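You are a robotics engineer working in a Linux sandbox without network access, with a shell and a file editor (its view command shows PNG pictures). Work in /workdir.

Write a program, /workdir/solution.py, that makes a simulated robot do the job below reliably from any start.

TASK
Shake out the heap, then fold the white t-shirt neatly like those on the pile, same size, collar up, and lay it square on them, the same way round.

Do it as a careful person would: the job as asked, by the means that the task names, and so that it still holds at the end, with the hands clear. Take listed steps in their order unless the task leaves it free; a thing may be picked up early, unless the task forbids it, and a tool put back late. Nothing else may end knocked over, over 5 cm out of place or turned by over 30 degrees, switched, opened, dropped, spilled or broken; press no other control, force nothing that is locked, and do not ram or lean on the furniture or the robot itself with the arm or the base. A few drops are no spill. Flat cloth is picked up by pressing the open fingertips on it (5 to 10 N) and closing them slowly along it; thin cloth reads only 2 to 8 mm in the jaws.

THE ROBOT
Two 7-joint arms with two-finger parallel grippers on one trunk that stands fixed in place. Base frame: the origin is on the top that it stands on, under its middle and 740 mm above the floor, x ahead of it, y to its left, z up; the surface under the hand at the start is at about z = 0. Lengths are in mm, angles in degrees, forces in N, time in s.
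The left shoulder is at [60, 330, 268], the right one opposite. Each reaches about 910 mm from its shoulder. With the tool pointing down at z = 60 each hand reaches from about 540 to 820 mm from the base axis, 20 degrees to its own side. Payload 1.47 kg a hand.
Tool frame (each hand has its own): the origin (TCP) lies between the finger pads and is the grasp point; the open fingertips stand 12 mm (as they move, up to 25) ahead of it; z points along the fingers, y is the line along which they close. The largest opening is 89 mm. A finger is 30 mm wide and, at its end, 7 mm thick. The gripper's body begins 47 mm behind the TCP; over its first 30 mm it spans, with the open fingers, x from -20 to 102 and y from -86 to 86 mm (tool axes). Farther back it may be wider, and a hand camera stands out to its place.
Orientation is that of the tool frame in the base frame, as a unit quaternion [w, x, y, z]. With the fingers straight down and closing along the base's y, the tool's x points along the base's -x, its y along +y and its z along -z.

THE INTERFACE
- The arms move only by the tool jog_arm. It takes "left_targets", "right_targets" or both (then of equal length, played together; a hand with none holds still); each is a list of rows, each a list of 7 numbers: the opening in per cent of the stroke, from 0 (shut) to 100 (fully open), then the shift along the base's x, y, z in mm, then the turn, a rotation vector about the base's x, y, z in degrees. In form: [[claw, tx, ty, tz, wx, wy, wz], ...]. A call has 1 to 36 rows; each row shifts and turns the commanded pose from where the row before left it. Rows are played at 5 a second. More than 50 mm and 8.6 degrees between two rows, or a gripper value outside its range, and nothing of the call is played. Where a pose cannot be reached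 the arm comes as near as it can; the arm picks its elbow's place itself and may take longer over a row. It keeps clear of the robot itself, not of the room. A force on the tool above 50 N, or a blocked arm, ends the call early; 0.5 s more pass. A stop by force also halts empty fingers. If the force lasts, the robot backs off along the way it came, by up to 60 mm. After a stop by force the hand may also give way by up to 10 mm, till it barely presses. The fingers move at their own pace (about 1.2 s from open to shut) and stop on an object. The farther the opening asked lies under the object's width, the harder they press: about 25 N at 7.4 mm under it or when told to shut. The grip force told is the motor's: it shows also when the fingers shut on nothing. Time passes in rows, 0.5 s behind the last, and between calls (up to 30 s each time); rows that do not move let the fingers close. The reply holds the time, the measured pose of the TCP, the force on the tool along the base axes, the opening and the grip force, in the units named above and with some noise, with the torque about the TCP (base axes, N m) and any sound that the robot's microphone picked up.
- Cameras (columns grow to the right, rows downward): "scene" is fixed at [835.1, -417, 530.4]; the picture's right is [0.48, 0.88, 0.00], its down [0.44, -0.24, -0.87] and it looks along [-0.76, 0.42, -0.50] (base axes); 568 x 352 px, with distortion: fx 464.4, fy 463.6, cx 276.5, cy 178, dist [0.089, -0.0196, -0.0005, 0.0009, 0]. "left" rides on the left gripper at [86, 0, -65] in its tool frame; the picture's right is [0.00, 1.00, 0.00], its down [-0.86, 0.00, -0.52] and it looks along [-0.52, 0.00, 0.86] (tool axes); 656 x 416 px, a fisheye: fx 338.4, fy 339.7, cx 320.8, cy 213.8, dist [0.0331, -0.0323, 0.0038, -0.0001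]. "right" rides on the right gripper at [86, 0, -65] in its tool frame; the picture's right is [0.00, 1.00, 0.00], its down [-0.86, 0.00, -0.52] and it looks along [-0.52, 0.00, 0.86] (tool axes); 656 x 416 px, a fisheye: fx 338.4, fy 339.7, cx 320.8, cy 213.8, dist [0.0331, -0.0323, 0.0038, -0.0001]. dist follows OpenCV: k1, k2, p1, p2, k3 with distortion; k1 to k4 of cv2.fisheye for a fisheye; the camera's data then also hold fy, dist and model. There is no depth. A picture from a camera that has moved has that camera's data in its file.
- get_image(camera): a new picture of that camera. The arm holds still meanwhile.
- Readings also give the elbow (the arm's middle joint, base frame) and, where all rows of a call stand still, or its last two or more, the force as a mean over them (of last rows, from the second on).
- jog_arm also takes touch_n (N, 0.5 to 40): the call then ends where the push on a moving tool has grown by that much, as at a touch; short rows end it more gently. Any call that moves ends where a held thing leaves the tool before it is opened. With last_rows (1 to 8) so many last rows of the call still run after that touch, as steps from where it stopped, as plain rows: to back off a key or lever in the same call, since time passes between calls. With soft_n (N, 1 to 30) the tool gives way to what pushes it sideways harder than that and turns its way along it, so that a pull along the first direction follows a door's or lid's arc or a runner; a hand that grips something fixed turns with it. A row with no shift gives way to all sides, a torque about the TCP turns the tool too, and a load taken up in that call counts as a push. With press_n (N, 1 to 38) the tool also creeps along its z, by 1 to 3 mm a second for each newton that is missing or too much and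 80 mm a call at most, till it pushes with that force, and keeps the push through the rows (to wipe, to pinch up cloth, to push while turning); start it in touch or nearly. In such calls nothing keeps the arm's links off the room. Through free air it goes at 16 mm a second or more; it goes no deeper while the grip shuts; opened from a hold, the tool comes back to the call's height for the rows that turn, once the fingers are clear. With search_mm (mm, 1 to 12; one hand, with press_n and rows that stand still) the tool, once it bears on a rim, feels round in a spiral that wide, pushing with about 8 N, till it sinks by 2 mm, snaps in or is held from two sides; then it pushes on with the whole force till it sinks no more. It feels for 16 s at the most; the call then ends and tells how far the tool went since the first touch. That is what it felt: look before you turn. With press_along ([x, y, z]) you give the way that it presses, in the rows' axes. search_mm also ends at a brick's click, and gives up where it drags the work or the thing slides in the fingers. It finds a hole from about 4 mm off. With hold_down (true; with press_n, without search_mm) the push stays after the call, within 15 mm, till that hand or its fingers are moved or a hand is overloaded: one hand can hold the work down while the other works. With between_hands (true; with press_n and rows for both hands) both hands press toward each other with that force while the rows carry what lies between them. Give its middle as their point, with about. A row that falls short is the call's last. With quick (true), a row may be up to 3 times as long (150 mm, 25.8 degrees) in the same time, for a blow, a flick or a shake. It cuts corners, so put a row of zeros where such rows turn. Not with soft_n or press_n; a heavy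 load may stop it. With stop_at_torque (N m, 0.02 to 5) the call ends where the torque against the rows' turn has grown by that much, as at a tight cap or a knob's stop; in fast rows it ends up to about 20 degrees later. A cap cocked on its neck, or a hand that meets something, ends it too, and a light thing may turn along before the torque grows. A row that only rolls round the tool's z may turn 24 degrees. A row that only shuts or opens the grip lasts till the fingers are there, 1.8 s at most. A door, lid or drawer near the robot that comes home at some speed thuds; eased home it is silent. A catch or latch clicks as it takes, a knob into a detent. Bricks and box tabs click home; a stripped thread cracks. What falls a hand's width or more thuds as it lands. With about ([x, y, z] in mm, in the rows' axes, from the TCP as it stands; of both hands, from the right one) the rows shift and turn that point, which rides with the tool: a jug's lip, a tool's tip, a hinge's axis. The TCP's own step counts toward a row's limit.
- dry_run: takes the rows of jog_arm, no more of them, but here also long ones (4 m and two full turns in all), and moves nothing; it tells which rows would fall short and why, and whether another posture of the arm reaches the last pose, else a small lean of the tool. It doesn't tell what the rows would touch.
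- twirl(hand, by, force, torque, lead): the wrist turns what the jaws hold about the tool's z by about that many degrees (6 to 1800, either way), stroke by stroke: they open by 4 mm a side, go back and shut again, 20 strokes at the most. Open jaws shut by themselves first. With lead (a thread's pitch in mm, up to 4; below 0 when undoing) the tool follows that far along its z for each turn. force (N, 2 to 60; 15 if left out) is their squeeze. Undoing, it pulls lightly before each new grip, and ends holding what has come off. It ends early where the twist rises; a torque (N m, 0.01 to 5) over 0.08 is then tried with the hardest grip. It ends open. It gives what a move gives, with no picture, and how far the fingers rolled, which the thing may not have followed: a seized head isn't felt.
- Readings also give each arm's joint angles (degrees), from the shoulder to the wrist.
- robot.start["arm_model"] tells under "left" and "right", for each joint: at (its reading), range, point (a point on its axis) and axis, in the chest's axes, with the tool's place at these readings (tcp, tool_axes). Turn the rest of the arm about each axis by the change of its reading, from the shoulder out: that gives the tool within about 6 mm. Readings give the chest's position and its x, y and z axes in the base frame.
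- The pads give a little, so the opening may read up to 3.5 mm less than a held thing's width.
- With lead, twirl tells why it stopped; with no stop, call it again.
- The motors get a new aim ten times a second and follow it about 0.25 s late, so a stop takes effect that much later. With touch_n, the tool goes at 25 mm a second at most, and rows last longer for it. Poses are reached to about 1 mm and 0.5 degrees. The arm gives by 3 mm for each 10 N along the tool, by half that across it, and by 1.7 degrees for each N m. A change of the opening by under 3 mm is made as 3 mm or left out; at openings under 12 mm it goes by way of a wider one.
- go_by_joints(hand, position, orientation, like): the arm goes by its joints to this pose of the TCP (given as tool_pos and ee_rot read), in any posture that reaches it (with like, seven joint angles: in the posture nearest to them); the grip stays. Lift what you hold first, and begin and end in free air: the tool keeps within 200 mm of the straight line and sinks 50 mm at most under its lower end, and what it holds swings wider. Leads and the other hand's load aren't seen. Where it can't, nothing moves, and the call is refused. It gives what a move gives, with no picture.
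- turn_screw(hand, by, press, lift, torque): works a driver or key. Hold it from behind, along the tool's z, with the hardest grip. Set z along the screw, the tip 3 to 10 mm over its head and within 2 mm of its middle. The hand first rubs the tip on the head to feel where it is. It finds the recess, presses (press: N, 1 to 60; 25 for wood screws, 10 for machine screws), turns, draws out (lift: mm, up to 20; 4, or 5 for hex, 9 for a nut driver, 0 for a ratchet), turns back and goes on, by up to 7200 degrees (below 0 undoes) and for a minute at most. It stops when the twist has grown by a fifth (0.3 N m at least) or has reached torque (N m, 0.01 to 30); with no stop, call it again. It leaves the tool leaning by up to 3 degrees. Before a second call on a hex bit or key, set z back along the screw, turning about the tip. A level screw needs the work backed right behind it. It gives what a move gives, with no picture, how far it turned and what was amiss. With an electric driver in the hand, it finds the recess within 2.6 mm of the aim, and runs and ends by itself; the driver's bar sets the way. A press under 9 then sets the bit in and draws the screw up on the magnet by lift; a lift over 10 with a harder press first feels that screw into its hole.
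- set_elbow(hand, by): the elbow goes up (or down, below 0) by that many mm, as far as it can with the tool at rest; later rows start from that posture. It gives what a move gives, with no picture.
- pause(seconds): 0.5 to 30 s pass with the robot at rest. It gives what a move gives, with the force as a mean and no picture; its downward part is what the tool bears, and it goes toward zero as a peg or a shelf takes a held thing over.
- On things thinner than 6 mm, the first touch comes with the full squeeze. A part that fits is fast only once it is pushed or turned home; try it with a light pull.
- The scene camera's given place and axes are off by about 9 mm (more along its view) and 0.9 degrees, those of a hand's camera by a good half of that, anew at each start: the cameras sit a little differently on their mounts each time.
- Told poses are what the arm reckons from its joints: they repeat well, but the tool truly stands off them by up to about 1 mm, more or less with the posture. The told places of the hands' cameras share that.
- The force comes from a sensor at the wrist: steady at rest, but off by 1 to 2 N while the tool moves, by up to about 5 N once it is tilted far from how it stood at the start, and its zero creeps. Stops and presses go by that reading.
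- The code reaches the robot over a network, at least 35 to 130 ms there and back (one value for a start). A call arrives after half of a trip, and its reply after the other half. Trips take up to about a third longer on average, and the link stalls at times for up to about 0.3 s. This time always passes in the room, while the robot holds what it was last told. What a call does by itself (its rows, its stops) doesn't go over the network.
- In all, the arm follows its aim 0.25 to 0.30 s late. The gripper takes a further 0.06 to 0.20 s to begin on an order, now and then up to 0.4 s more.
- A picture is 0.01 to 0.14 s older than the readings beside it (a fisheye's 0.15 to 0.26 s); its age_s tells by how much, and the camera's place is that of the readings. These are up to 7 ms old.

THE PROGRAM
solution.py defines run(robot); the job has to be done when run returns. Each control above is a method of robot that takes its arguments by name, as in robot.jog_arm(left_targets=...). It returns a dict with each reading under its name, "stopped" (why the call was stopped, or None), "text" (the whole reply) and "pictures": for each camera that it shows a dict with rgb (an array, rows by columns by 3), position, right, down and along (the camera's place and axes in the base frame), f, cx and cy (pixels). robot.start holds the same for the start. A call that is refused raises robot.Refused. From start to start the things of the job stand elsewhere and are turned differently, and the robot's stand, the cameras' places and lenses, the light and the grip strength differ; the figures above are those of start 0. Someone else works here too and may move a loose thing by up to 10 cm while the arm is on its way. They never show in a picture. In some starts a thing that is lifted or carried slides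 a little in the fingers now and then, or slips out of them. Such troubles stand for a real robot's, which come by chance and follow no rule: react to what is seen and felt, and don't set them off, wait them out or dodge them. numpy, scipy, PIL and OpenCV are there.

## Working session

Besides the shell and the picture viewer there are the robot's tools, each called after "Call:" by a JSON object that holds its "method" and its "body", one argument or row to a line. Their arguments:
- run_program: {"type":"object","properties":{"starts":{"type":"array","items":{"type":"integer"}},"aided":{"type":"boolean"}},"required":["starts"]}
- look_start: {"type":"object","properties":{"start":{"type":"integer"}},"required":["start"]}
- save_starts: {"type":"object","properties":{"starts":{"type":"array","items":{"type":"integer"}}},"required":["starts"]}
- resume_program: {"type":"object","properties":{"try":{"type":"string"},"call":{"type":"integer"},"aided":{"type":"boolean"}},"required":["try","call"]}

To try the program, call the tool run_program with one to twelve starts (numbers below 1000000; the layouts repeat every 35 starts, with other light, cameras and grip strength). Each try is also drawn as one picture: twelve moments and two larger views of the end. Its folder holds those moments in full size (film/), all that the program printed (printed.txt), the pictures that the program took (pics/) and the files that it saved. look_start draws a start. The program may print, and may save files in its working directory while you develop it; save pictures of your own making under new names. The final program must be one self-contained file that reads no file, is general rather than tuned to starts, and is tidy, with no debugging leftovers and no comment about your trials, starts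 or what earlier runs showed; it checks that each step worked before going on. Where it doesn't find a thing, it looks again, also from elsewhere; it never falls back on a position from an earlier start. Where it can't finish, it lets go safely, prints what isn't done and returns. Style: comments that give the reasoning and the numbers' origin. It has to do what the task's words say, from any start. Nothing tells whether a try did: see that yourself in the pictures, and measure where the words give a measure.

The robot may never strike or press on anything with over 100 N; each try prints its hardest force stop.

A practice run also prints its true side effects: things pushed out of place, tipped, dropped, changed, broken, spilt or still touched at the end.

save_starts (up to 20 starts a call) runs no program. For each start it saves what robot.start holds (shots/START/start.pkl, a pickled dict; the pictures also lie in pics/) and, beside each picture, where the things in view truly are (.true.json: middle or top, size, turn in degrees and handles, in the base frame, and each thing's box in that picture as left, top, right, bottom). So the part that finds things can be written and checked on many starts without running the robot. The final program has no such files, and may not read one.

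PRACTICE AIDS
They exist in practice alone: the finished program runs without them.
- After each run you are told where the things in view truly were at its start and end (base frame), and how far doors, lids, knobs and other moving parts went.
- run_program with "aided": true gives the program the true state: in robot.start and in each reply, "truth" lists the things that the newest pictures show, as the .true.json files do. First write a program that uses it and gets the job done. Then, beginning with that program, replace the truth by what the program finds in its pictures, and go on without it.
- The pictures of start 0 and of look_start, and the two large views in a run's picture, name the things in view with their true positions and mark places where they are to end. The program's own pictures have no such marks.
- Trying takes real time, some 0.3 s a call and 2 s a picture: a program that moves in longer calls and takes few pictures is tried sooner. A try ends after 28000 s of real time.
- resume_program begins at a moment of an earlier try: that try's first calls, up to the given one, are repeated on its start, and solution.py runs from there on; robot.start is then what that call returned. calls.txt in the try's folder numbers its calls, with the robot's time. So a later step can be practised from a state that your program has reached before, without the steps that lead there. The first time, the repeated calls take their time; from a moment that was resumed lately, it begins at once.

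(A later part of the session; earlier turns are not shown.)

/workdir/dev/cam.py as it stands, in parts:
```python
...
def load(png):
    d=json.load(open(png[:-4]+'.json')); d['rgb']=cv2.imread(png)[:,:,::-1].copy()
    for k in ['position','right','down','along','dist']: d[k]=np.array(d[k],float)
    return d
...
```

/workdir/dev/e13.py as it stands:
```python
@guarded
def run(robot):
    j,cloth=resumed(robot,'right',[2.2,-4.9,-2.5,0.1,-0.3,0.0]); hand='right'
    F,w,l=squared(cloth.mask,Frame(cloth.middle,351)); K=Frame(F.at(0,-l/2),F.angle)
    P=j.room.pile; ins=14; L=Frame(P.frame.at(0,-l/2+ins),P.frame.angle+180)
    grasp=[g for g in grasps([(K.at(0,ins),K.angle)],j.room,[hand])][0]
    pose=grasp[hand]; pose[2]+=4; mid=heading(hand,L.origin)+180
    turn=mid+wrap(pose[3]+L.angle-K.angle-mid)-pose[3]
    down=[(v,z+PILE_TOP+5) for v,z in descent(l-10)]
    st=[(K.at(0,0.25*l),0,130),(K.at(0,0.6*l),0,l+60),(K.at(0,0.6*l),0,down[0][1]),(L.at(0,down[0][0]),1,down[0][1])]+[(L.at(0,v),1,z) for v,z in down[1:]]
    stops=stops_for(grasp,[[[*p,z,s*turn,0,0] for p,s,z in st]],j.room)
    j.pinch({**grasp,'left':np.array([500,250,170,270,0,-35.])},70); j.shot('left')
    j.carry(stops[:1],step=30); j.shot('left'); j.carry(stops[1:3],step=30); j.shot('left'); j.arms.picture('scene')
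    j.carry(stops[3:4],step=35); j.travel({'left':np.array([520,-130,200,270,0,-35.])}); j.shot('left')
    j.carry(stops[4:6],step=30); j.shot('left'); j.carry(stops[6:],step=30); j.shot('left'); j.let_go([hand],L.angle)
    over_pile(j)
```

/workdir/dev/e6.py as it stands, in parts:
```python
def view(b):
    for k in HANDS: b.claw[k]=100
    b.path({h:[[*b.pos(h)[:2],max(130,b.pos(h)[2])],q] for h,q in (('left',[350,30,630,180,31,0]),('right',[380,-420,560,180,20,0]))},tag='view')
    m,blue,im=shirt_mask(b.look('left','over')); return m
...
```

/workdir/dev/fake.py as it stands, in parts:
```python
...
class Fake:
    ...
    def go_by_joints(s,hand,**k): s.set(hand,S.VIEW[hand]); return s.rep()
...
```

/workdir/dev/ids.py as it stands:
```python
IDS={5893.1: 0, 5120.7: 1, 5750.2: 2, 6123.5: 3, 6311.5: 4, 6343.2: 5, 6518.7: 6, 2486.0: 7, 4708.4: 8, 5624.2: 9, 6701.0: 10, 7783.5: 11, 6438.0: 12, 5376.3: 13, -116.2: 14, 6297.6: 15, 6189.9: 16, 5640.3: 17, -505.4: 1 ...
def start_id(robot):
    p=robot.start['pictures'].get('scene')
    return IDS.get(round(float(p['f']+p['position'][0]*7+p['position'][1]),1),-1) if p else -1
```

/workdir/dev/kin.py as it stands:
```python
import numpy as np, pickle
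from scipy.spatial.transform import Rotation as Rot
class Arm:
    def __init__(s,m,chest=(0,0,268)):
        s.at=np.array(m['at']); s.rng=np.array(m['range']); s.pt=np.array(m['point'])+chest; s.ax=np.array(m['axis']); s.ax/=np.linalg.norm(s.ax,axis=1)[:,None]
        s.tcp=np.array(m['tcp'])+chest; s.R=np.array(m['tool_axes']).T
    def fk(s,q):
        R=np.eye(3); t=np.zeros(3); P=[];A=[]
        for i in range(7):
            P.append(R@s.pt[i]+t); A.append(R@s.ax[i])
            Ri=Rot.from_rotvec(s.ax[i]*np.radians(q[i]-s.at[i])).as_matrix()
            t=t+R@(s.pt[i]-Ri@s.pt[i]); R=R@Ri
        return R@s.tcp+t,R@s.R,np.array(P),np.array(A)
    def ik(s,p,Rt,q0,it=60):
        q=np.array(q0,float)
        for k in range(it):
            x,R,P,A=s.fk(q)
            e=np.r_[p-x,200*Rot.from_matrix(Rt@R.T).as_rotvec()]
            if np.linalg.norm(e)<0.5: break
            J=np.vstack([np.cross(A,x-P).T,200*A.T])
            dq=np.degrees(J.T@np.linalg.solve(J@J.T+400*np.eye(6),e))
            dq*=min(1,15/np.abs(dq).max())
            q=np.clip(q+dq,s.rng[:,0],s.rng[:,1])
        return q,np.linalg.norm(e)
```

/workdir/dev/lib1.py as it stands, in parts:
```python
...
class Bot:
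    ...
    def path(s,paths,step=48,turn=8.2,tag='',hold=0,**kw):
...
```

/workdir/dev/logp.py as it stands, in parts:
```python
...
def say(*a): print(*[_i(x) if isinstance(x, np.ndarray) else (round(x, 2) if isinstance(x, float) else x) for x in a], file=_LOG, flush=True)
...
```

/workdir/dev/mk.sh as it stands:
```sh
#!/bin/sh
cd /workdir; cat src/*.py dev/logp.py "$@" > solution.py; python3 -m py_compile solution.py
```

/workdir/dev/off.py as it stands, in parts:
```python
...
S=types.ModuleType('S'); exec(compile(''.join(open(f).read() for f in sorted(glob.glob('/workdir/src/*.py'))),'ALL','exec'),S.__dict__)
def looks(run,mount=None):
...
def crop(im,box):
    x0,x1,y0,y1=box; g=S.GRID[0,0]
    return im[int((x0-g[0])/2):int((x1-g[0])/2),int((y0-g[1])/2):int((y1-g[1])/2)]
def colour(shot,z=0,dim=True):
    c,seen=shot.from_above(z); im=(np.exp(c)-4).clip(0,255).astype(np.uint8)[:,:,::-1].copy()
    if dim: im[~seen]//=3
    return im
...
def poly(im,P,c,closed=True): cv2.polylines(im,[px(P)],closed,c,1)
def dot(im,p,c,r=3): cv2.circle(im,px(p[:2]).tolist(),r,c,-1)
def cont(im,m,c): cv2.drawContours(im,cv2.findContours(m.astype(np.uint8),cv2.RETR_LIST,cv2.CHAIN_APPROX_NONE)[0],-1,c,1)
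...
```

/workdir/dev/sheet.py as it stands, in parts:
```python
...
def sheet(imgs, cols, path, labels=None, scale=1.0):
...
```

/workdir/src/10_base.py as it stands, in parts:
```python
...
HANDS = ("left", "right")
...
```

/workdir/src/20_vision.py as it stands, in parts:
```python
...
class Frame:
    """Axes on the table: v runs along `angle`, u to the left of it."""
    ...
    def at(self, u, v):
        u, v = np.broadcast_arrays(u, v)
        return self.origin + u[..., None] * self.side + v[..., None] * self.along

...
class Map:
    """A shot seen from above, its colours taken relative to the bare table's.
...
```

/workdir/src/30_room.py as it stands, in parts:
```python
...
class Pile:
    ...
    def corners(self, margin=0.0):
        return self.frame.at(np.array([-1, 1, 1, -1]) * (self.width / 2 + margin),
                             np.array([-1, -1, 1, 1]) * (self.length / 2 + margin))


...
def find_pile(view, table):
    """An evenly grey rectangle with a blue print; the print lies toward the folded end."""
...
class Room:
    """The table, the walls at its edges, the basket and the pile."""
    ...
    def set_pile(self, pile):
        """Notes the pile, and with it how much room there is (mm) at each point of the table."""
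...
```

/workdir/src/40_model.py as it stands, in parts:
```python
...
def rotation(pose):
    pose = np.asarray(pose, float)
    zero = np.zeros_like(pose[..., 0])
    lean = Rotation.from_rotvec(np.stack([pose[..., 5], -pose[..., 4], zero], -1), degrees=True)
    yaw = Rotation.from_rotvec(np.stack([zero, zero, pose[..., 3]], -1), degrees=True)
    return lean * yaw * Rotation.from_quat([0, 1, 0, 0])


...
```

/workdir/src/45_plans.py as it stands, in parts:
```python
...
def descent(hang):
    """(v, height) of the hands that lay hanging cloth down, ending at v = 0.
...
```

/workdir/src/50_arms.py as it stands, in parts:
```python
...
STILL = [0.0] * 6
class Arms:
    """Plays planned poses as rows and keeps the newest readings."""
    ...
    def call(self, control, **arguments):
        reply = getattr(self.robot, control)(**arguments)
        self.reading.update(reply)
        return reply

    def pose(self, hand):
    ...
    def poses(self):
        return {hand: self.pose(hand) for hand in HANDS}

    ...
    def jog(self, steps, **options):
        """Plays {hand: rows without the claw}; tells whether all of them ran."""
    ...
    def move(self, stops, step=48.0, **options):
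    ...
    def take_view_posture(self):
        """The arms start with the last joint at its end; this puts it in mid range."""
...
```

View /workdir/out/a.png

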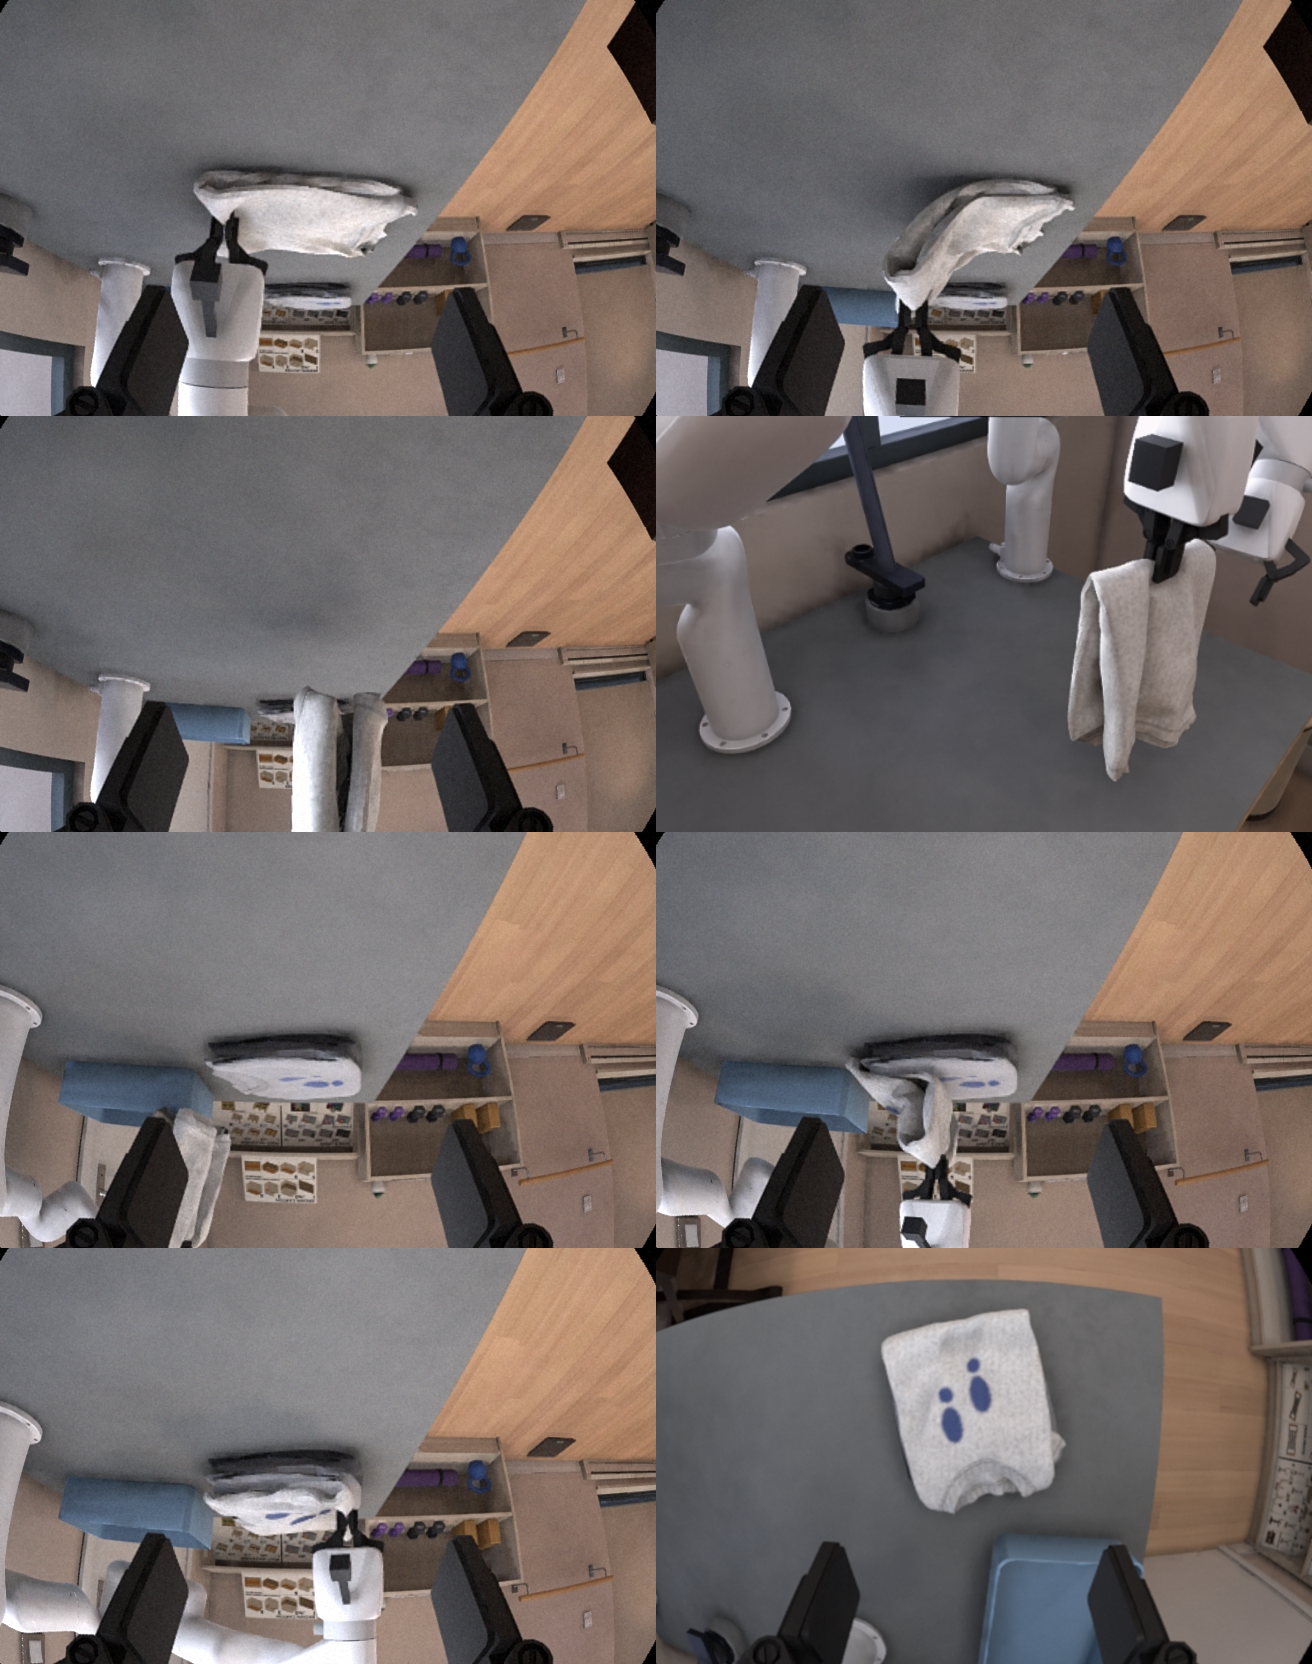

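View /workdir/runs/013_start33/film.png

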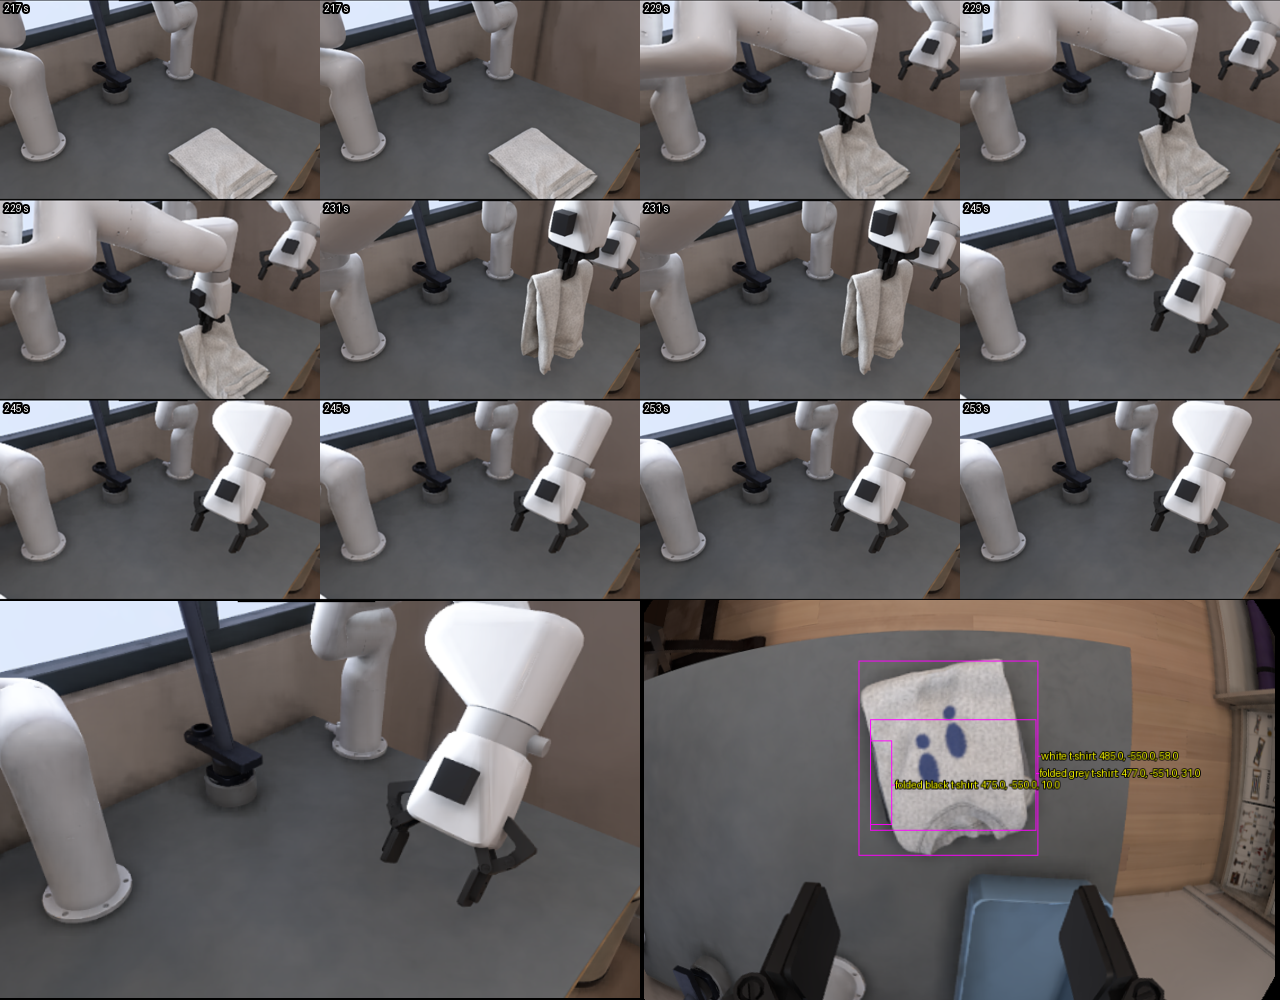

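```bash
cd /workdir
python3 - <<'E'
import sys; sys.path.insert(0,'dev')
from off import *
L=looks('runs/013_start33'); 
l=L[-1]; g=l['truth']['grey']; print(g); print(l['truth']['white'])
F=S.Frame(g['centre'][:2],g['yaw']+90)
ims=[]
for k,z in ((L[0],40),(l,65)):
    im=colour(k['shot'],z); poly(im,F.at(np.array([-1,1,1,-1])*107,np.array([-1,-1,1,1])*122),(0,0,255))
    ims.append(cv2.resize(crop(im,(280,680,-750,-350)),None,fx=3,fy=3,interpolation=cv2.INTER_CUBIC))
cv2.imwrite('out/a.png',np.hstack(ims))
E
```

```text
{'name': 'folded grey t-shirt', 'centre': [477.0, -551.0, 31.0], 'size': [215.0, 244.0, 21.0], 'yaw': 103.0, 'tilt': 0, 'foot_top_z': [21.0, 41.0]}
{'name': 'white t-shirt', 'centre': [485.0, -550.0, 58.0], 'corners': [[600.0, -614.0, 60.0], [563.0, -433.0, 50.0], [349.0, -496.0, 45.0], [379.0, -646.0, 52.0]], 'top_z': 83.0, 'own_corners': [[397.0, -638.0, 48.0], [392.0, -557.0, 49.0], [456.0, -504.0, 56.0], [453.0, -599.0, 62.0]], 'lies_open': 0.24, 'neck': [370.0, -573.0, 43.0]}
```

View /workdir/out/a.png

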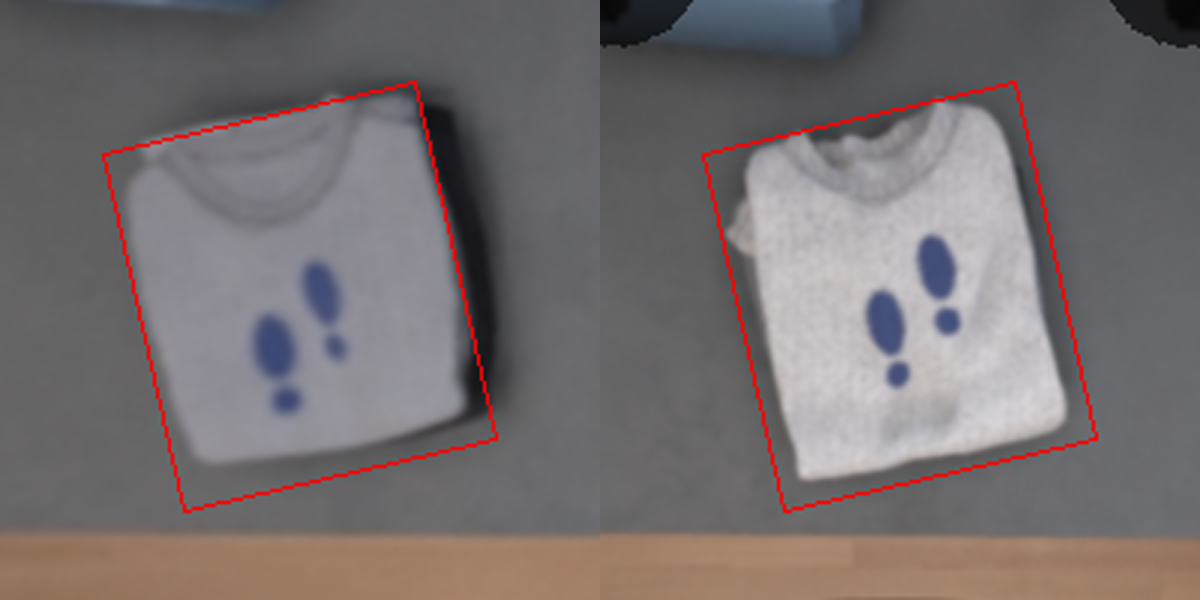

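```bash
cd /workdir && cat > dev/e14.py <<'E'
def run(robot):
    a=Arms(robot); D=[]; rng=np.random.default_rng(start_id(robot))
    def rec(tag,k=None):
        R=a.reading; D.append(dict(tag=tag,k=k,t=R['time'],**{h:dict(q=R[h+'_joint angles'],e=R[h+'_elbow'],p=R[h+'_tool_pos'],r=R[h+'_ee_rot'],pose=a.pose(h)) for h in HANDS}))
        _pickle.dump((robot.start['arm_model'],D),open('elb.pkl','wb'))
    def mv(tag,d,step=48):
        p=a.poses(); m=np.array([1,-1,1,-1,1,-1])
        a.move([{'left':p['left']+np.array(d)*m,'right':p['right']+np.array(d)}],step); rec(tag,d)
    def still(n): a.jog({h:[STILL]*n for h in HANDS}); rec('still',n)
    a.take_view_posture(); rec('view'); still(5)
    mv('down',[80,-140,-280,0,-28,0]); still(5)
    for k in range(3): mv('yaw',[0,0,0,30,0,0])
    still(10); still(10)
    for h in HANDS: a.call('set_elbow',hand=h,by=300); say(a.reading['text'][:300])
    rec('set'); still(10); mv('x',[40,0,0,0,0,0]); mv('x',[-40,0,0,0,0,0]); mv('x',[10,0,0,0,0,0],1); mv('x',[-10,0,0,0,0,0])
    for k in range(6): mv('yaw',[0,0,0,-30,0,0])
    still(10)
    for k in range(3): mv('yaw',[0,0,0,30,0,0])
    for d in ([0,150,0],[150,0,0],[0,-150,0],[0,-150,0],[-150,0,0],[0,150,0],[0,0,-120],[0,0,120]): mv('xyz',d+[0,0,0])
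    for d in ([0,25,0],[0,-25,0],[0,0,25],[0,0,-25]): mv('lean',[0,0,0]+d)
E
dev/mk.sh dev/ids.py dev/e14.py; head -20 runs/013_start33/calls.txt | cut -c1-200
```

```text
1 4.0 s go_by_joints
2 7.4 s go_by_joints
3 7.5 s get_image
4 7.7 s get_image
5 13.1 s jog_arm
6 13.2 s get_image
7 15.5 s jog_arm
8 15.6 s get_image
9 20.8 s jog_arm
10 20.9 s get_image
11 23.2 s jog_arm
12 23.4 s get_image
13 27.8 s jog_arm
14 27.9 s get_image
15 28.9 s get_image
16 35.9 s jog_arm
17 37.9 s jog_arm
18 39.8 s jog_arm
19 44.6 s jog_arm
20 47.7 s jog_arm
```

Call:
{"method": "run_program", "body": {
  "starts": [10],
  "aided": true
}}

```text
start 10: the program ran to its end; ended at 68 s after 39 calls; force stops 0; side effects: none; picture: runs/014_start10/film.png
truly, at the start (base frame, mm): white t-shirt middle [386.0, -20.0, 36.0], its own corners (two of the hem, then the upper outer ends) [[399.0, -89.0, 2.0], [369.0, -44.0, 2.0], [384.0, 88.0, 1.0], [463.0, -47.0, 11.0]], the middle of its top edge [393.0, 18.0, 40.0], 16% lying open; folded grey t-shirt middle [403.0, -413.0, 31.0], turned 116.0 degrees; folded black t-shirt middle [400.0, -406.0, 10.0], turned 113.0 degrees
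truly, at the end (base frame, mm): white t-shirt middle [386.0, -20.0, 36.0], its own corners (two of the hem, then the upper outer ends) [[399.0, -89.0, 2.0], [369.0, -44.0, 2.0], [384.0, 88.0, 1.0], [463.0, -47.0, 11.0]], the middle of its top edge [393.0, 18.0, 40.0], 16% lying open; folded grey t-shirt middle [403.0, -413.0, 31.0], turned 116.0 degrees; folded black t-shirt middle [400.0, -406.0, 10.0], turned 113.0 degrees
```

```bash
cd /workdir && python3 - <<'E'
import pickle,numpy as np
m,D=pickle.load(open('runs/014_start10/elb.pkl','rb'))
print(m['right']['range'],m['right']['at'])
for d in D:
    r=d['right']; l=d['left']
    print(d['tag'].ljust(5),np.round(r['pose']).astype(int).tolist(),np.round(r['q']).astype(int).tolist(),np.round(r['e']).astype(int).tolist(),'|',np.round(l['q']).astype(int).tolist())
E
grep -v '^[0-9]' runs/014_start10/log.txt | head
```

```text
[[-175.0, 175.0], [-116.0, 118.0], [-175.0, 175.0], [-3.0, 181.0], [-175.0, 175.0], [-95.0, 178.0], [-175.0, 175.0]] [57.86, -27.2, -20.73, 120.17, -9.33, 85.59, -140.01]
view  [340, -190, 630, 180, 28, 0] [14, -28, 13, 81, -6, 101, 24] [-34, -341, 550] | [12, -28, 13, 81, -5, 101, 23]
still [340, -190, 630, 180, 28, 0] [14, -28, 13, 81, -6, 101, 23] [-34, -341, 550] | [12, -28, 13, 81, -5, 101, 23]
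down  [420, -331, 349, 180, 0, 0] [11, -23, -9, 120, -4, 84, 3] [-5, -351, 558] | [11, -23, -9, 119, -3, 84, 3]
still [419, -330, 350, 180, 0, 0] [11, -23, -9, 119, -4, 84, 3] [-5, -351, 558] | [11, -23, -9, 119, -4, 84, 4]
yaw   [420, -330, 350, 210, 0, 0] [16, -24, -13, 119, -5, 84, -25] [-5, -361, 557] | [16, -24, -13, 119, -5, 84, -25]
yaw   [420, -330, 350, 240, 0, 0] [21, -24, -16, 119, -7, 84, -53] [-4, -371, 556] | [21, -24, -17, 119, -7, 84, -53]
yaw   [420, -330, 350, 270, 0, 0] [28, -25, -22, 119, -10, 84, -81] [-2, -385, 554] | [28, -25, -22, 119, -9, 84, -81]
still [420, -330, 350, 270, 0, 0] [28, -25, -22, 119, -10, 84, -80] [-2, -385, 554] | [28, -25, -22, 119, -9, 84, -81]
still [420, -330, 350, 270, 0, 0] [28, -25, -22, 119, -10, 84, -80] [-2, -385, 554] | [28, -25, -22, 119, -9, 84, -81]
set   [420, -330, 350, 270, 0, 0] [28, -25, -22, 119, -10, 84, -80] [-2, -385, 554] | [28, -25, -22, 119, -9, 84, -81]
still [420, -330, 350, 270, 0, 0] [28, -25, -22, 119, -10, 84, -80] [-2, -385, 554] | [28, -25, -22, 119, -9, 84, -81]
x     [460, -330, 350, 270, 0, 0] [29, -17, -24, 112, -7, 83, -83] [36, -368, 562] | [29, -17, -24, 112, -7, 83, -84]
x     [420, -330, 350, 270, 0, 0] [28, -25, -21, 120, -10, 84, -80] [-2, -385, 554] | [28, -25, -22, 119, -9, 84, -81]
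x     [430, -330, 350, 270, 0, 0] [28, -23, -22, 118, -9, 84, -81] [7, -381, 557] | [28, -23, -22, 118, -9, 84, -82]
x     [420, -330, 350, 270, 0, 0] [28, -25, -22, 119, -9, 84, -81] [-2, -384, 554] | [28, -25, -22, 119, -9, 84, -81]
yaw   [420, -330, 350, 240, 0, 0] [22, -24, -17, 119, -7, 84, -53] [-3, -372, 556] | [22, -24, -17, 119, -7, 84, -53]
yaw   [420, -330, 350, 210, 0, 0] [16, -24, -13, 119, -5, 84, -25] [-4, -361, 557] | [16, -24, -13, 119, -5, 84, -25]
yaw   [420, -330, 350, 180, 0, 0] [11, -23, -8, 119, -4, 83, 4] [-5, -350, 558] | [11, -23, -8, 119, -3, 84, 3]
yaw   [420, -330, 350, 150, 0, 0] [5, -23, -4, 119, -2, 84, 32] [-5, -340, 558] | [5, -23, -4, 119, -2, 83, 32]
yaw   [420, -330, 350, 120, 0, 0] [0, -23, 0, 119, 0, 84, 60] [-5, -330, 559] | [0, -23, 0, 120, 0, 83, 60]
yaw   [420, -330, 350, 90, 0, 0] [-5, -23, 4, 120, 2, 83, 88] [-6, -320, 558] | [-3, -23, 3, 119, 1, 84, 89]
still [420, -330, 350, 90, 0, 0] [-5, -23, 4, 120, 2, 83, 88] [-6, -320, 558] | [-3, -23, 3, 119, 1, 84, 89]
yaw   [420, -330, 350, 120, 0, 0] [2, -23, -1, 120, -1, 83, 60] [-6, -333, 558] | [2, -23, -1, 119, -1, 83, 61]
yaw   [420, -330, 350, 150, 0, 0] [6, -23, -5, 120, -2, 83, 32] [-7, -342, 558] | [6, -23, -5, 119, -2, 83, 32]
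yaw   [420, -330, 350, 180, 0, 0] [12, -23, -9, 120, -4, 83, 4] [-6, -352, 558] | [11, -23, -9, 119, -4, 84, 3]
xyz   [419, -179, 350, 180, 0, 0] [18, -17, 5, 114, 1, 83, 22] [24, -337, 563] | [17, -17, 5, 114, 1, 83, 22]
xyz   [570, -179, 350, 180, 0, 0] [15, 11, 2, 83, -1, 85, 17] [163, -301, 546] | [14, 11, 2, 84, 0, 85, 17]
xyz   [570, -330, 350, 180, 0, 0] [4, 6, -5, 90, 0, 84, 0] [144, -328, 554] | [4, 6, -5, 89, 0, 84, 0]
xyz   [569, -480, 350, 180, 0, 0] [-6, 11, -12, 84, 2, 85, -18] [164, -352, 546] | [-6, 11, -12, 83, 2, 86, -18]
xyz   [420, -480, 350, 180, 0, 0] [-7, -18, -12, 115, -4, 82, -19] [17, -336, 562] | [-8, -18, -12, 115, -4, 82, -19]
xyz   [420, -331, 350, 180, 0, 0] [-1, -23, 1, 120, 0, 83, 0] [-7, -328, 558] | [1, -23, -1, 120, 0, 83, 0]
xyz   [421, -330, 230, 180, 0, 0] [-1, -21, 1, 138, 0, 63, 0] [3, -328, 560] | [1, -21, -1, 138, 0, 64, 0]
xyz   [420, -331, 351, 180, 0, 0] [-1, -23, 1, 120, 0, 83, 0] [-7, -328, 558] | [1, -23, -1, 120, 0, 83, 0]
lean  [421, -330, 350, 180, 25, -1] [1, -44, 0, 142, -1, 56, 1] [-104, -332, 516] | [1, -44, 0, 142, -1, 56, 0]
lean  [421, -330, 350, 180, 0, -1] [1, -23, 0, 120, -1, 83, 1] [-6, -331, 558] | [1, -23, -1, 119, 0, 83, 0]
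lean  [420, -331, 349, 180, 0, 24] [1, -21, -14, 120, 19, 86, -14] [2, -343, 560] | [1, -21, -14, 119, 20, 86, -14]
lean  [420, -331, 350, 180, 1, 0] [1, -23, 0, 120, -1, 83, 0] [-8, -331, 558] | [1, -23, -1, 119, 0, 83, 0]
time: 23.8
left_tool_pos: [420.1, 330.3, 350.5]
left_ee_rot: [0.0, -0.707, 0.707, -0.001]
left_contact_force: [-0.2, -0.1, -0.2]
left_torque: [0.01, -0.04, -0.01]
left_width: 88.8
left_grip_force: 0.2
left_joint angles: [28.4, -25.1, -22.1, 119.1, -9.1, 84.4, -80.9]
left_elbow: [-0.9, 384.9, 554.1]
```

```bash
cd /workdir && cat > dev/t2.py <<'E'
import sys; sys.path.insert(0,'dev')
from off import *
from kin import Arm
import pickle
m,D=pickle.load(open('runs/014_start10/elb.pkl','rb'))
A=Arm(m['right']); print(np.round(A.pt,1),np.round(A.ax,3),A.tcp)
def step(q,p,Rt,W):
    for k in range(3):
        x,R,P,Ax=A.fk(q); e=np.r_[p-x,200*S.Rotation.from_matrix(Rt@R.T).as_rotvec()]
        J=np.vstack([np.cross(Ax,x-P).T,200*Ax.T])
        q=q+np.degrees(W*(J.T@np.linalg.solve((J*W)@J.T+10*np.eye(6),e)))
    return q
for a,b in zip(D,D[1:]):
    if b['tag'] in('still','set'): continue
    q=np.array(a['right']['q']); p0,p1=a['right']['pose'],b['right']['pose']
    for s in np.linspace(0,1,11)[1:]:
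        p=p0+s*(p1-p0); q=step(q,p[:3],S.rotation(p).as_matrix(),np.ones(7))
    print(b['tag'].ljust(5),'moved',np.round(np.subtract(b['right']['q'],a['right']['q'])).astype(int).tolist(),'err',np.round(q-b['right']['q'],1).tolist())
E
python3 dev/t2.py; grep -n 'elbow' runs/014_start10/log.txt | head
```

```text
[[  60.  -330.   268. ]
 [  60.  -330.   268. ]
 [ -11.3 -443.4  528.6]
 [  27.7 -416.3  551.1]
 [ 301.9 -202.7  600.8]
 [ 301.9 -202.7  600.8]
 [ 360.1 -153.9  503.8]] [[ 0.     0.     1.   ]
 [-0.847  0.532  0.   ]
 [-0.243 -0.387  0.889]
 [-0.624  0.764  0.162]
 [ 0.764  0.641 -0.077]
 [-0.643  0.766  0.   ]
 [-0.    -0.    -1.   ]] [ 360.1 -153.9  354. ]
down  moved [-2, 5, -21, 38, 3, -18, -20] err [1.0, -0.1, -0.8, 0.1, -0.4, -0.1, 0.2]
yaw   moved [5, 0, -4, 0, -2, 0, -28] err [0.3, 0.1, -0.3, -0.1, -0.1, 0.1, -0.0]
yaw   moved [5, -1, -4, 0, -2, 0, -28] err [0.4, -0.1, -0.3, 0.1, -0.1, -0.0, 0.1]
yaw   moved [7, -1, -5, 0, -3, 0, -27] err [-1.5, 0.2, 1.1, 0.1, 0.6, -0.2, -0.5]
x     moved [1, 8, -2, -7, 2, -1, -3] err [0.2, -0.0, -0.1, -0.0, 0.0, 0.1, 0.1]
x     moved [-1, -8, 3, 7, -2, 1, 3] err [0.2, 0.1, -0.2, -0.1, 0.0, 0.0, 0.0]
x     moved [0, 2, -1, -2, 0, 0, -1] err [0.0, -0.1, 0.0, 0.1, 0.0, -0.0, 0.0]
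x     moved [0, -2, 1, 2, 0, 0, 1] err [0.1, -0.1, 0.0, 0.1, -0.0, 0.0, 0.0]
yaw   moved [-6, 1, 4, 0, 2, 0, 28] err [0.3, -0.0, -0.3, -0.0, -0.1, 0.0, 0.2]
yaw   moved [-6, 1, 4, 0, 2, 0, 28] err [0.4, -0.0, -0.2, 0.1, -0.2, 0.0, 0.1]
yaw   moved [-6, 0, 4, 0, 2, 0, 28] err [0.3, -0.0, -0.3, -0.0, -0.1, 0.1, 0.2]
yaw   moved [-5, 0, 4, 0, 2, 0, 29] err [0.3, 0.0, -0.3, -0.1, -0.1, 0.0, 0.0]
yaw   moved [-5, 0, 4, 0, 2, 0, 28] err [0.2, 0.1, -0.2, 0.0, -0.0, 0.1, 0.1]
yaw   moved [-5, 0, 4, 0, 2, 0, 28] err [0.2, 0.0, -0.2, -0.1, -0.2, 0.0, 0.2]
yaw   moved [7, 0, -6, 0, -2, 0, -28] err [-2.1, 0.0, 1.6, -0.0, 0.6, -0.1, -0.5]
yaw   moved [5, 0, -4, 0, -2, 0, -28] err [0.4, 0.0, -0.3, 0.0, -0.1, -0.0, 0.1]
yaw   moved [5, 0, -4, 0, -1, 0, -29] err [0.3, -0.0, -0.2, 0.0, -0.2, -0.0, 0.1]
xyz   moved [6, 6, 14, -5, 5, -1, 18] err [0.5, -0.0, -0.5, -0.0, -0.1, -0.0, 0.1]
xyz   moved [-3, 28, -2, -31, -2, 3, -5] err [0.3, -0.1, -0.3, 0.1, 0.0, -0.1, -0.0]
xyz   moved [-10, -5, -7, 6, 1, -1, -17] err [0.2, 0.0, -0.2, 0.0, -0.0, -0.1, 0.0]
xyz   moved [-11, 5, -7, -6, 2, 1, -18] err [0.2, 0.1, -0.2, 0.0, 0.0, -0.1, -0.0]
xyz   moved [-1, -29, -1, 31, -6, -3, -1] err [0.0, 0.0, -0.2, 0.0, 0.1, 0.0, -0.1]
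xyz   moved [6, -5, 13, 5, 4, 1, 19] err [-0.1, 0.1, -0.1, -0.1, 0.1, 0.1, -0.1]
xyz   moved [0, 2, 0, 18, 0, -20, 0] err [-0.1, 0.1, 0.0, -0.0, 0.0, -0.0, -0.0]
xyz   moved [0, -2, 0, -18, 0, 20, 0] err [0.0, 0.1, 0.0, -0.1, -0.0, 0.1, -0.0]
lean  moved [2, -20, -1, 23, -1, -27, 1] err [-1.4, 0.1, 1.0, 0.0, 1.2, -0.1, -1.0]
lean  moved [0, 21, 0, -23, 0, 27, 0] err [-0.1, 0.1, 0.1, -0.1, -0.0, -0.0, -0.1]
lean  moved [0, 2, -13, 0, 20, 3, -14] err [0.1, 0.0, -0.0, 0.0, -0.0, -0.0, 0.0]
lean  moved [0, -2, 13, 0, -20, -3, 14] err [-0.0, 0.1, 0.0, -0.1, 0.0, 0.1, 0.0]
20:left_elbow: [-0.9, 384.9, 554.1]
31:left_elbow: [-0.9, 384.9, 554.1]
```

```bash
cd /workdir
cat dev/feas.py; python3 - <<'E'
import sys; sys.path.insert(0,'dev')
from fake import *
S.say=lambda *a:None
ims=[];R={}
for s in (0,1,2,4,5,10,22,33,6,27,28,30):
    L=looks(f'runs/010_start{s}'); shots=[[l for l in L if l['cam']==h][0]['shot'] for h in S.HANDS]
    room=S.Room(shots); piles=[S.find_pile(S.Map(sh,40,room.table),room.table) for sh in shots]; room.set_pile([p for p in piles if p][0])
    im=np.maximum(colour(shots[0]),colour(shots[1])); cont(im,room.workable>0,(0,255,0)); cont(im,room.free>0,(0,255,255)); poly(im,room.pile.corners(),(0,0,255))
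    ims.append(cv2.resize(crop(im,(-200,950,-800,800))[::-1,::-1],None,fx=0.55,fy=0.55,interpolation=cv2.INTER_AREA))
sheet(ims,3,'out/a.png',labels=[0,1,2,4,5,10,22,33,6,27,28,30])
E
```

```text
import sys,time; sys.path.insert(0,'dev')
from fake import *
S.say=lambda *a:0
for s in map(int,sys.argv[1:]):
    r=Fake(f'runs/010_start{s}'); j=S.Job(r); j.survey(); R=j.room
    pin=np.array([[155,20],[-155,20],[229,372],[-229,372]])*[1,-1]; ru=np.array([[u,-510.] for u in (-170,-85,0,85,170)])
    t=time.time(); C=S.layings(pin,np.vstack([S.SHIRT,[[0,460]]])*[1,-1],ru,R); best={}; why={}
    for sc,F in C:
        a=int(F.angle)
        if a in best: continue
        sh=S.Frame(F.origin,F.angle+180); e=[(229,372),(154,22)]; w=''
        orders=[]
        for order in (1,-1):  # left hand on +u or -u
            G=S.grasps([(np.array([330.,150]),90),(np.array([330.,-150]),90)],R)
            if any(S.laying_plan(g,305,460,F,order,R)[0]>5 for g in G if next(iter(g))=='left'): orders.append(order)
        if not orders: w='L'
        elif not S.flap_plan(sh,1,e,104,R) or not S.flap_plan(sh,-1,e,104,R): w='F'
        elif not S.halving_plan(sh,[(-86,10),(86,10)],R,455): w='H'
        if w: why[a]=why.get(a,'')+w
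        else: best[a]=(round(sc),''.join('+' if o>0 else '-' for o in orders))
    print(s,round(time.time()-t,1),dict(sorted(best.items())),{a:w for a,w in sorted(why.items()) if a not in best})
```

View /workdir/out/a.png

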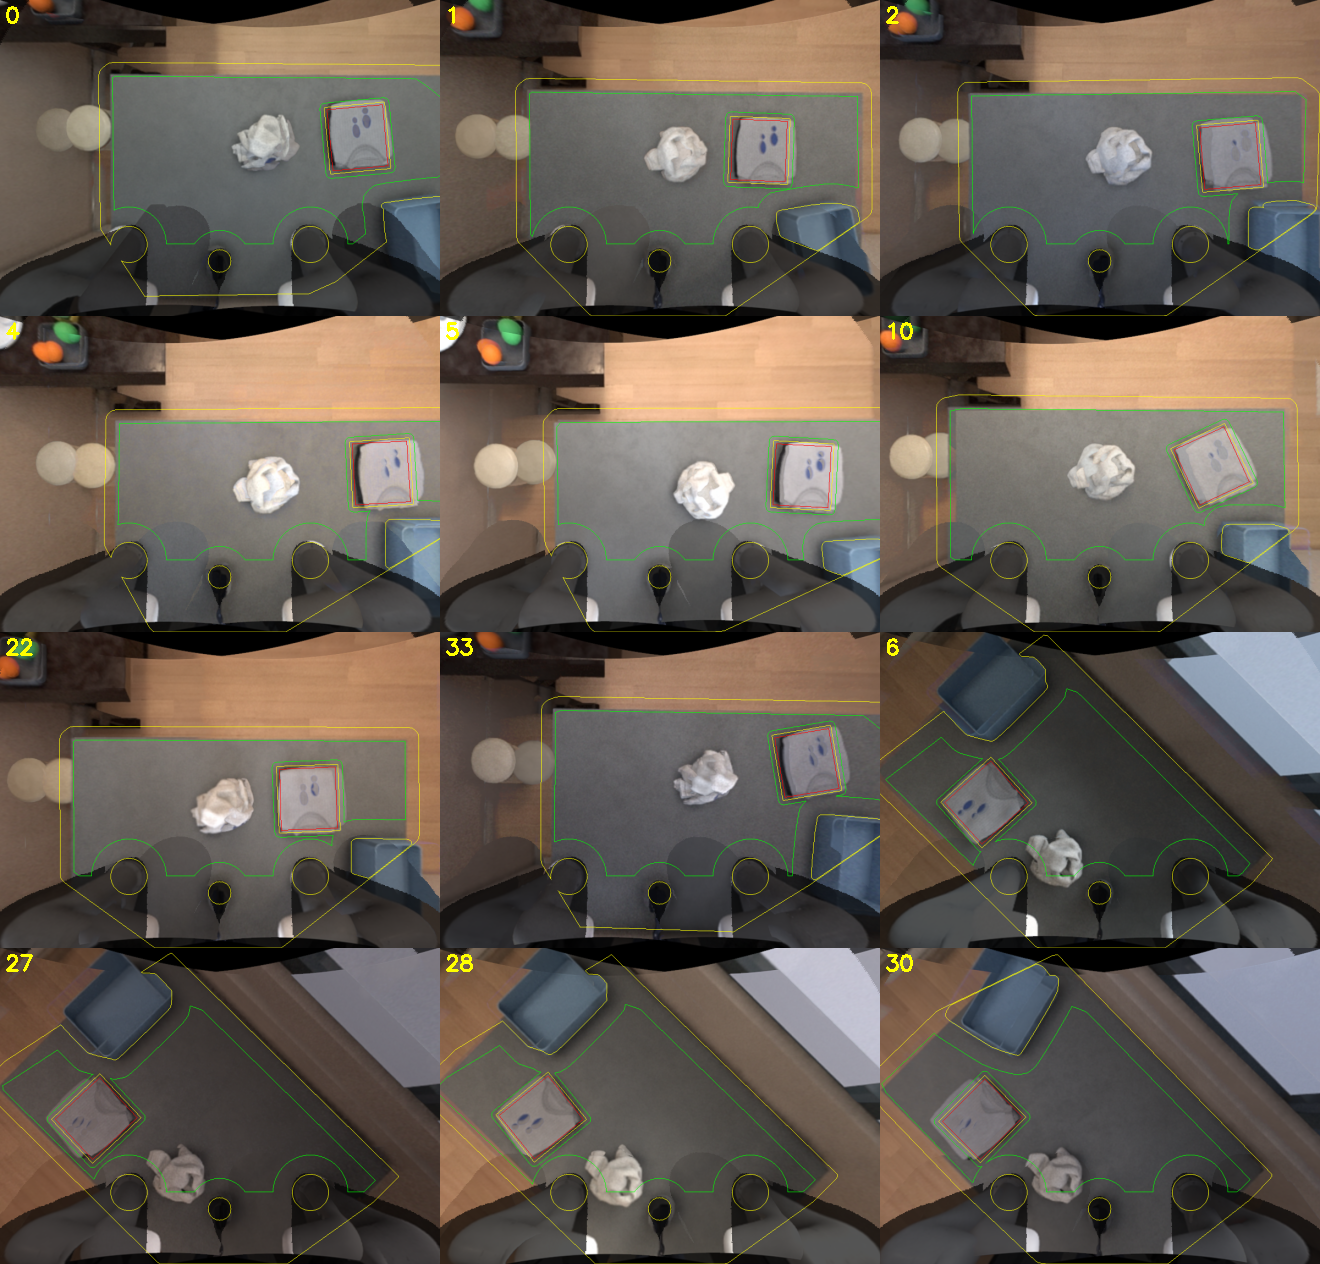

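```bash
cd /workdir && cat dev/row.py; grep -n "pic right\|flap\|strip\|packet\|hem " runs/011_start33/log.txt | cut -c1-150 | tail -14; python3 - <<'E'
import sys; sys.path.insert(0,'dev')
from off import *
ims=[];lab=[]
for s,ns in ((33,(56,64,72,80)),(11,(69,77,85)),(1,(68,76,84))):
    L=looks(f'runs/011_start{s}')
    for n in ns:
        l=[l for l in L if l['n']==n][0]; im=colour(l['shot'],6); W=l['truth']['white']
        for c in W['own_corners']: dot(im,c,(0,0,255),2)
        dot(im,W['neck'],(0,255,0),2)
        ims.append(cv2.resize(crop(im,(60,700,-340,340))[::-1,::-1],None,fx=1.1,fy=1.1,interpolation=cv2.INTER_CUBIC)); lab.append(f"{s}:{n} top{W['top_z']:.0f}")
    if len(ns)==3: ims.append(ims[-1]*0); lab.append('')
sheet(ims,4,'out/a.png',labels=lab)
E
```

```text
import sys; sys.path.insert(0,'/workdir/dev')
from off import *
def tile(l,box,z=6,marks=True):
    im=colour(l['shot'],z,False); g=np.median(crop(im,(200,550,-300,300))); im=np.clip(im*(0+min(1.6,215/np.percentile(crop(im,box),98))),0,255).astype(np.uint8)
    W=l['truth'].get('white')
    if W and marks:
        for c,col in zip(W['own_corners']+[W['neck']],[(0,0,255)]*2+[(255,0,0)]*2+[(0,200,0)]): dot(im,np.array(c),col,3)
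    return crop(im,box)
def rows(runs,first=7,last=99,box=(20,700,-340,400),scale=0.5,cols=None,out='out/a.png',n0=0):
    R=[[l for l in looks(r) if 'shot' in l and l['poses'][l['cam']][2]>550 and l['n']>n0][first:last] for r in runs]
    n=cols or max(map(len,R)); ims=[];lab=[]
    for r,L in zip(runs,R):
        for l in L: ims.append(cv2.resize(tile(l,box),None,fx=scale,fy=scale,interpolation=cv2.INTER_AREA)); lab.append(f"{r.split('start')[-1]}:{l['n']}")
        while len(ims)%n: ims.append(np.zeros_like(ims[0])); lab.append('')
    for i,t in zip(ims,lab): cv2.putText(i,t,(2,12),0,0.45,(0,255,255),1)
    sheet(ims,n,out)
if __name__=='__main__':
    k=sys.argv[1]; ss=sys.argv[2].split(','); kw=eval('dict('+(sys.argv[3] if len(sys.argv)>3 else '')+')')
    rows([f'runs/{k}_start{s}' for s in ss],**{'first':4,**kw})
29:25 t=62 pic right own [342,-262,8] [351,-87,6] [440,218,1] [339,-184,1] neck [507,-33,2] top 46.0
30:strip 501.67
42:35 t=92 pic right own [578,-216,2] [388,13,2] [580,282,1] [230,-72,11] neck [325,193,2] top 34.0
55:45 t=124 pic right own [267,-129,10] [287,207,3] [572,264,7] [586,-228,5] neck [471,23,6] top 25.0
69:56 t=154 pic right own [125,-132,10] [184,212,6] [509,160,7] [475,-199,1] neck [609,-47,2] top 29.0
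70:hem [154,39] 349.55 176.46 0.98
71:flap 1 [202,320,166,19]
79:64 t=172 pic right own [114,-112,11] [155,72,20] [478,10,14] [468,-196,1] neck [606,-43,2] top 37.0
80:flap -1 [195,355,151,8]
88:72 t=196 pic right own [134,-4,21] [150,54,20] [484,28,19] [491,-60,22] neck [604,-47,2] top 34.0
89:strip [372,-5] 350.67 192.0 472.0
97:80 t=217 pic right own [620,-77,6] [619,-29,2] [497,28,14] [514,-67,14] neck [598,-45,2] top 35.0
98:packet [502,-29] 350.89 194.0 240.0
108:90 t=246 pic right own [403,-619,50] [429,-543,43] [326,-488,22] [371,-664,48] neck [394,-559,43] top 103.0
```

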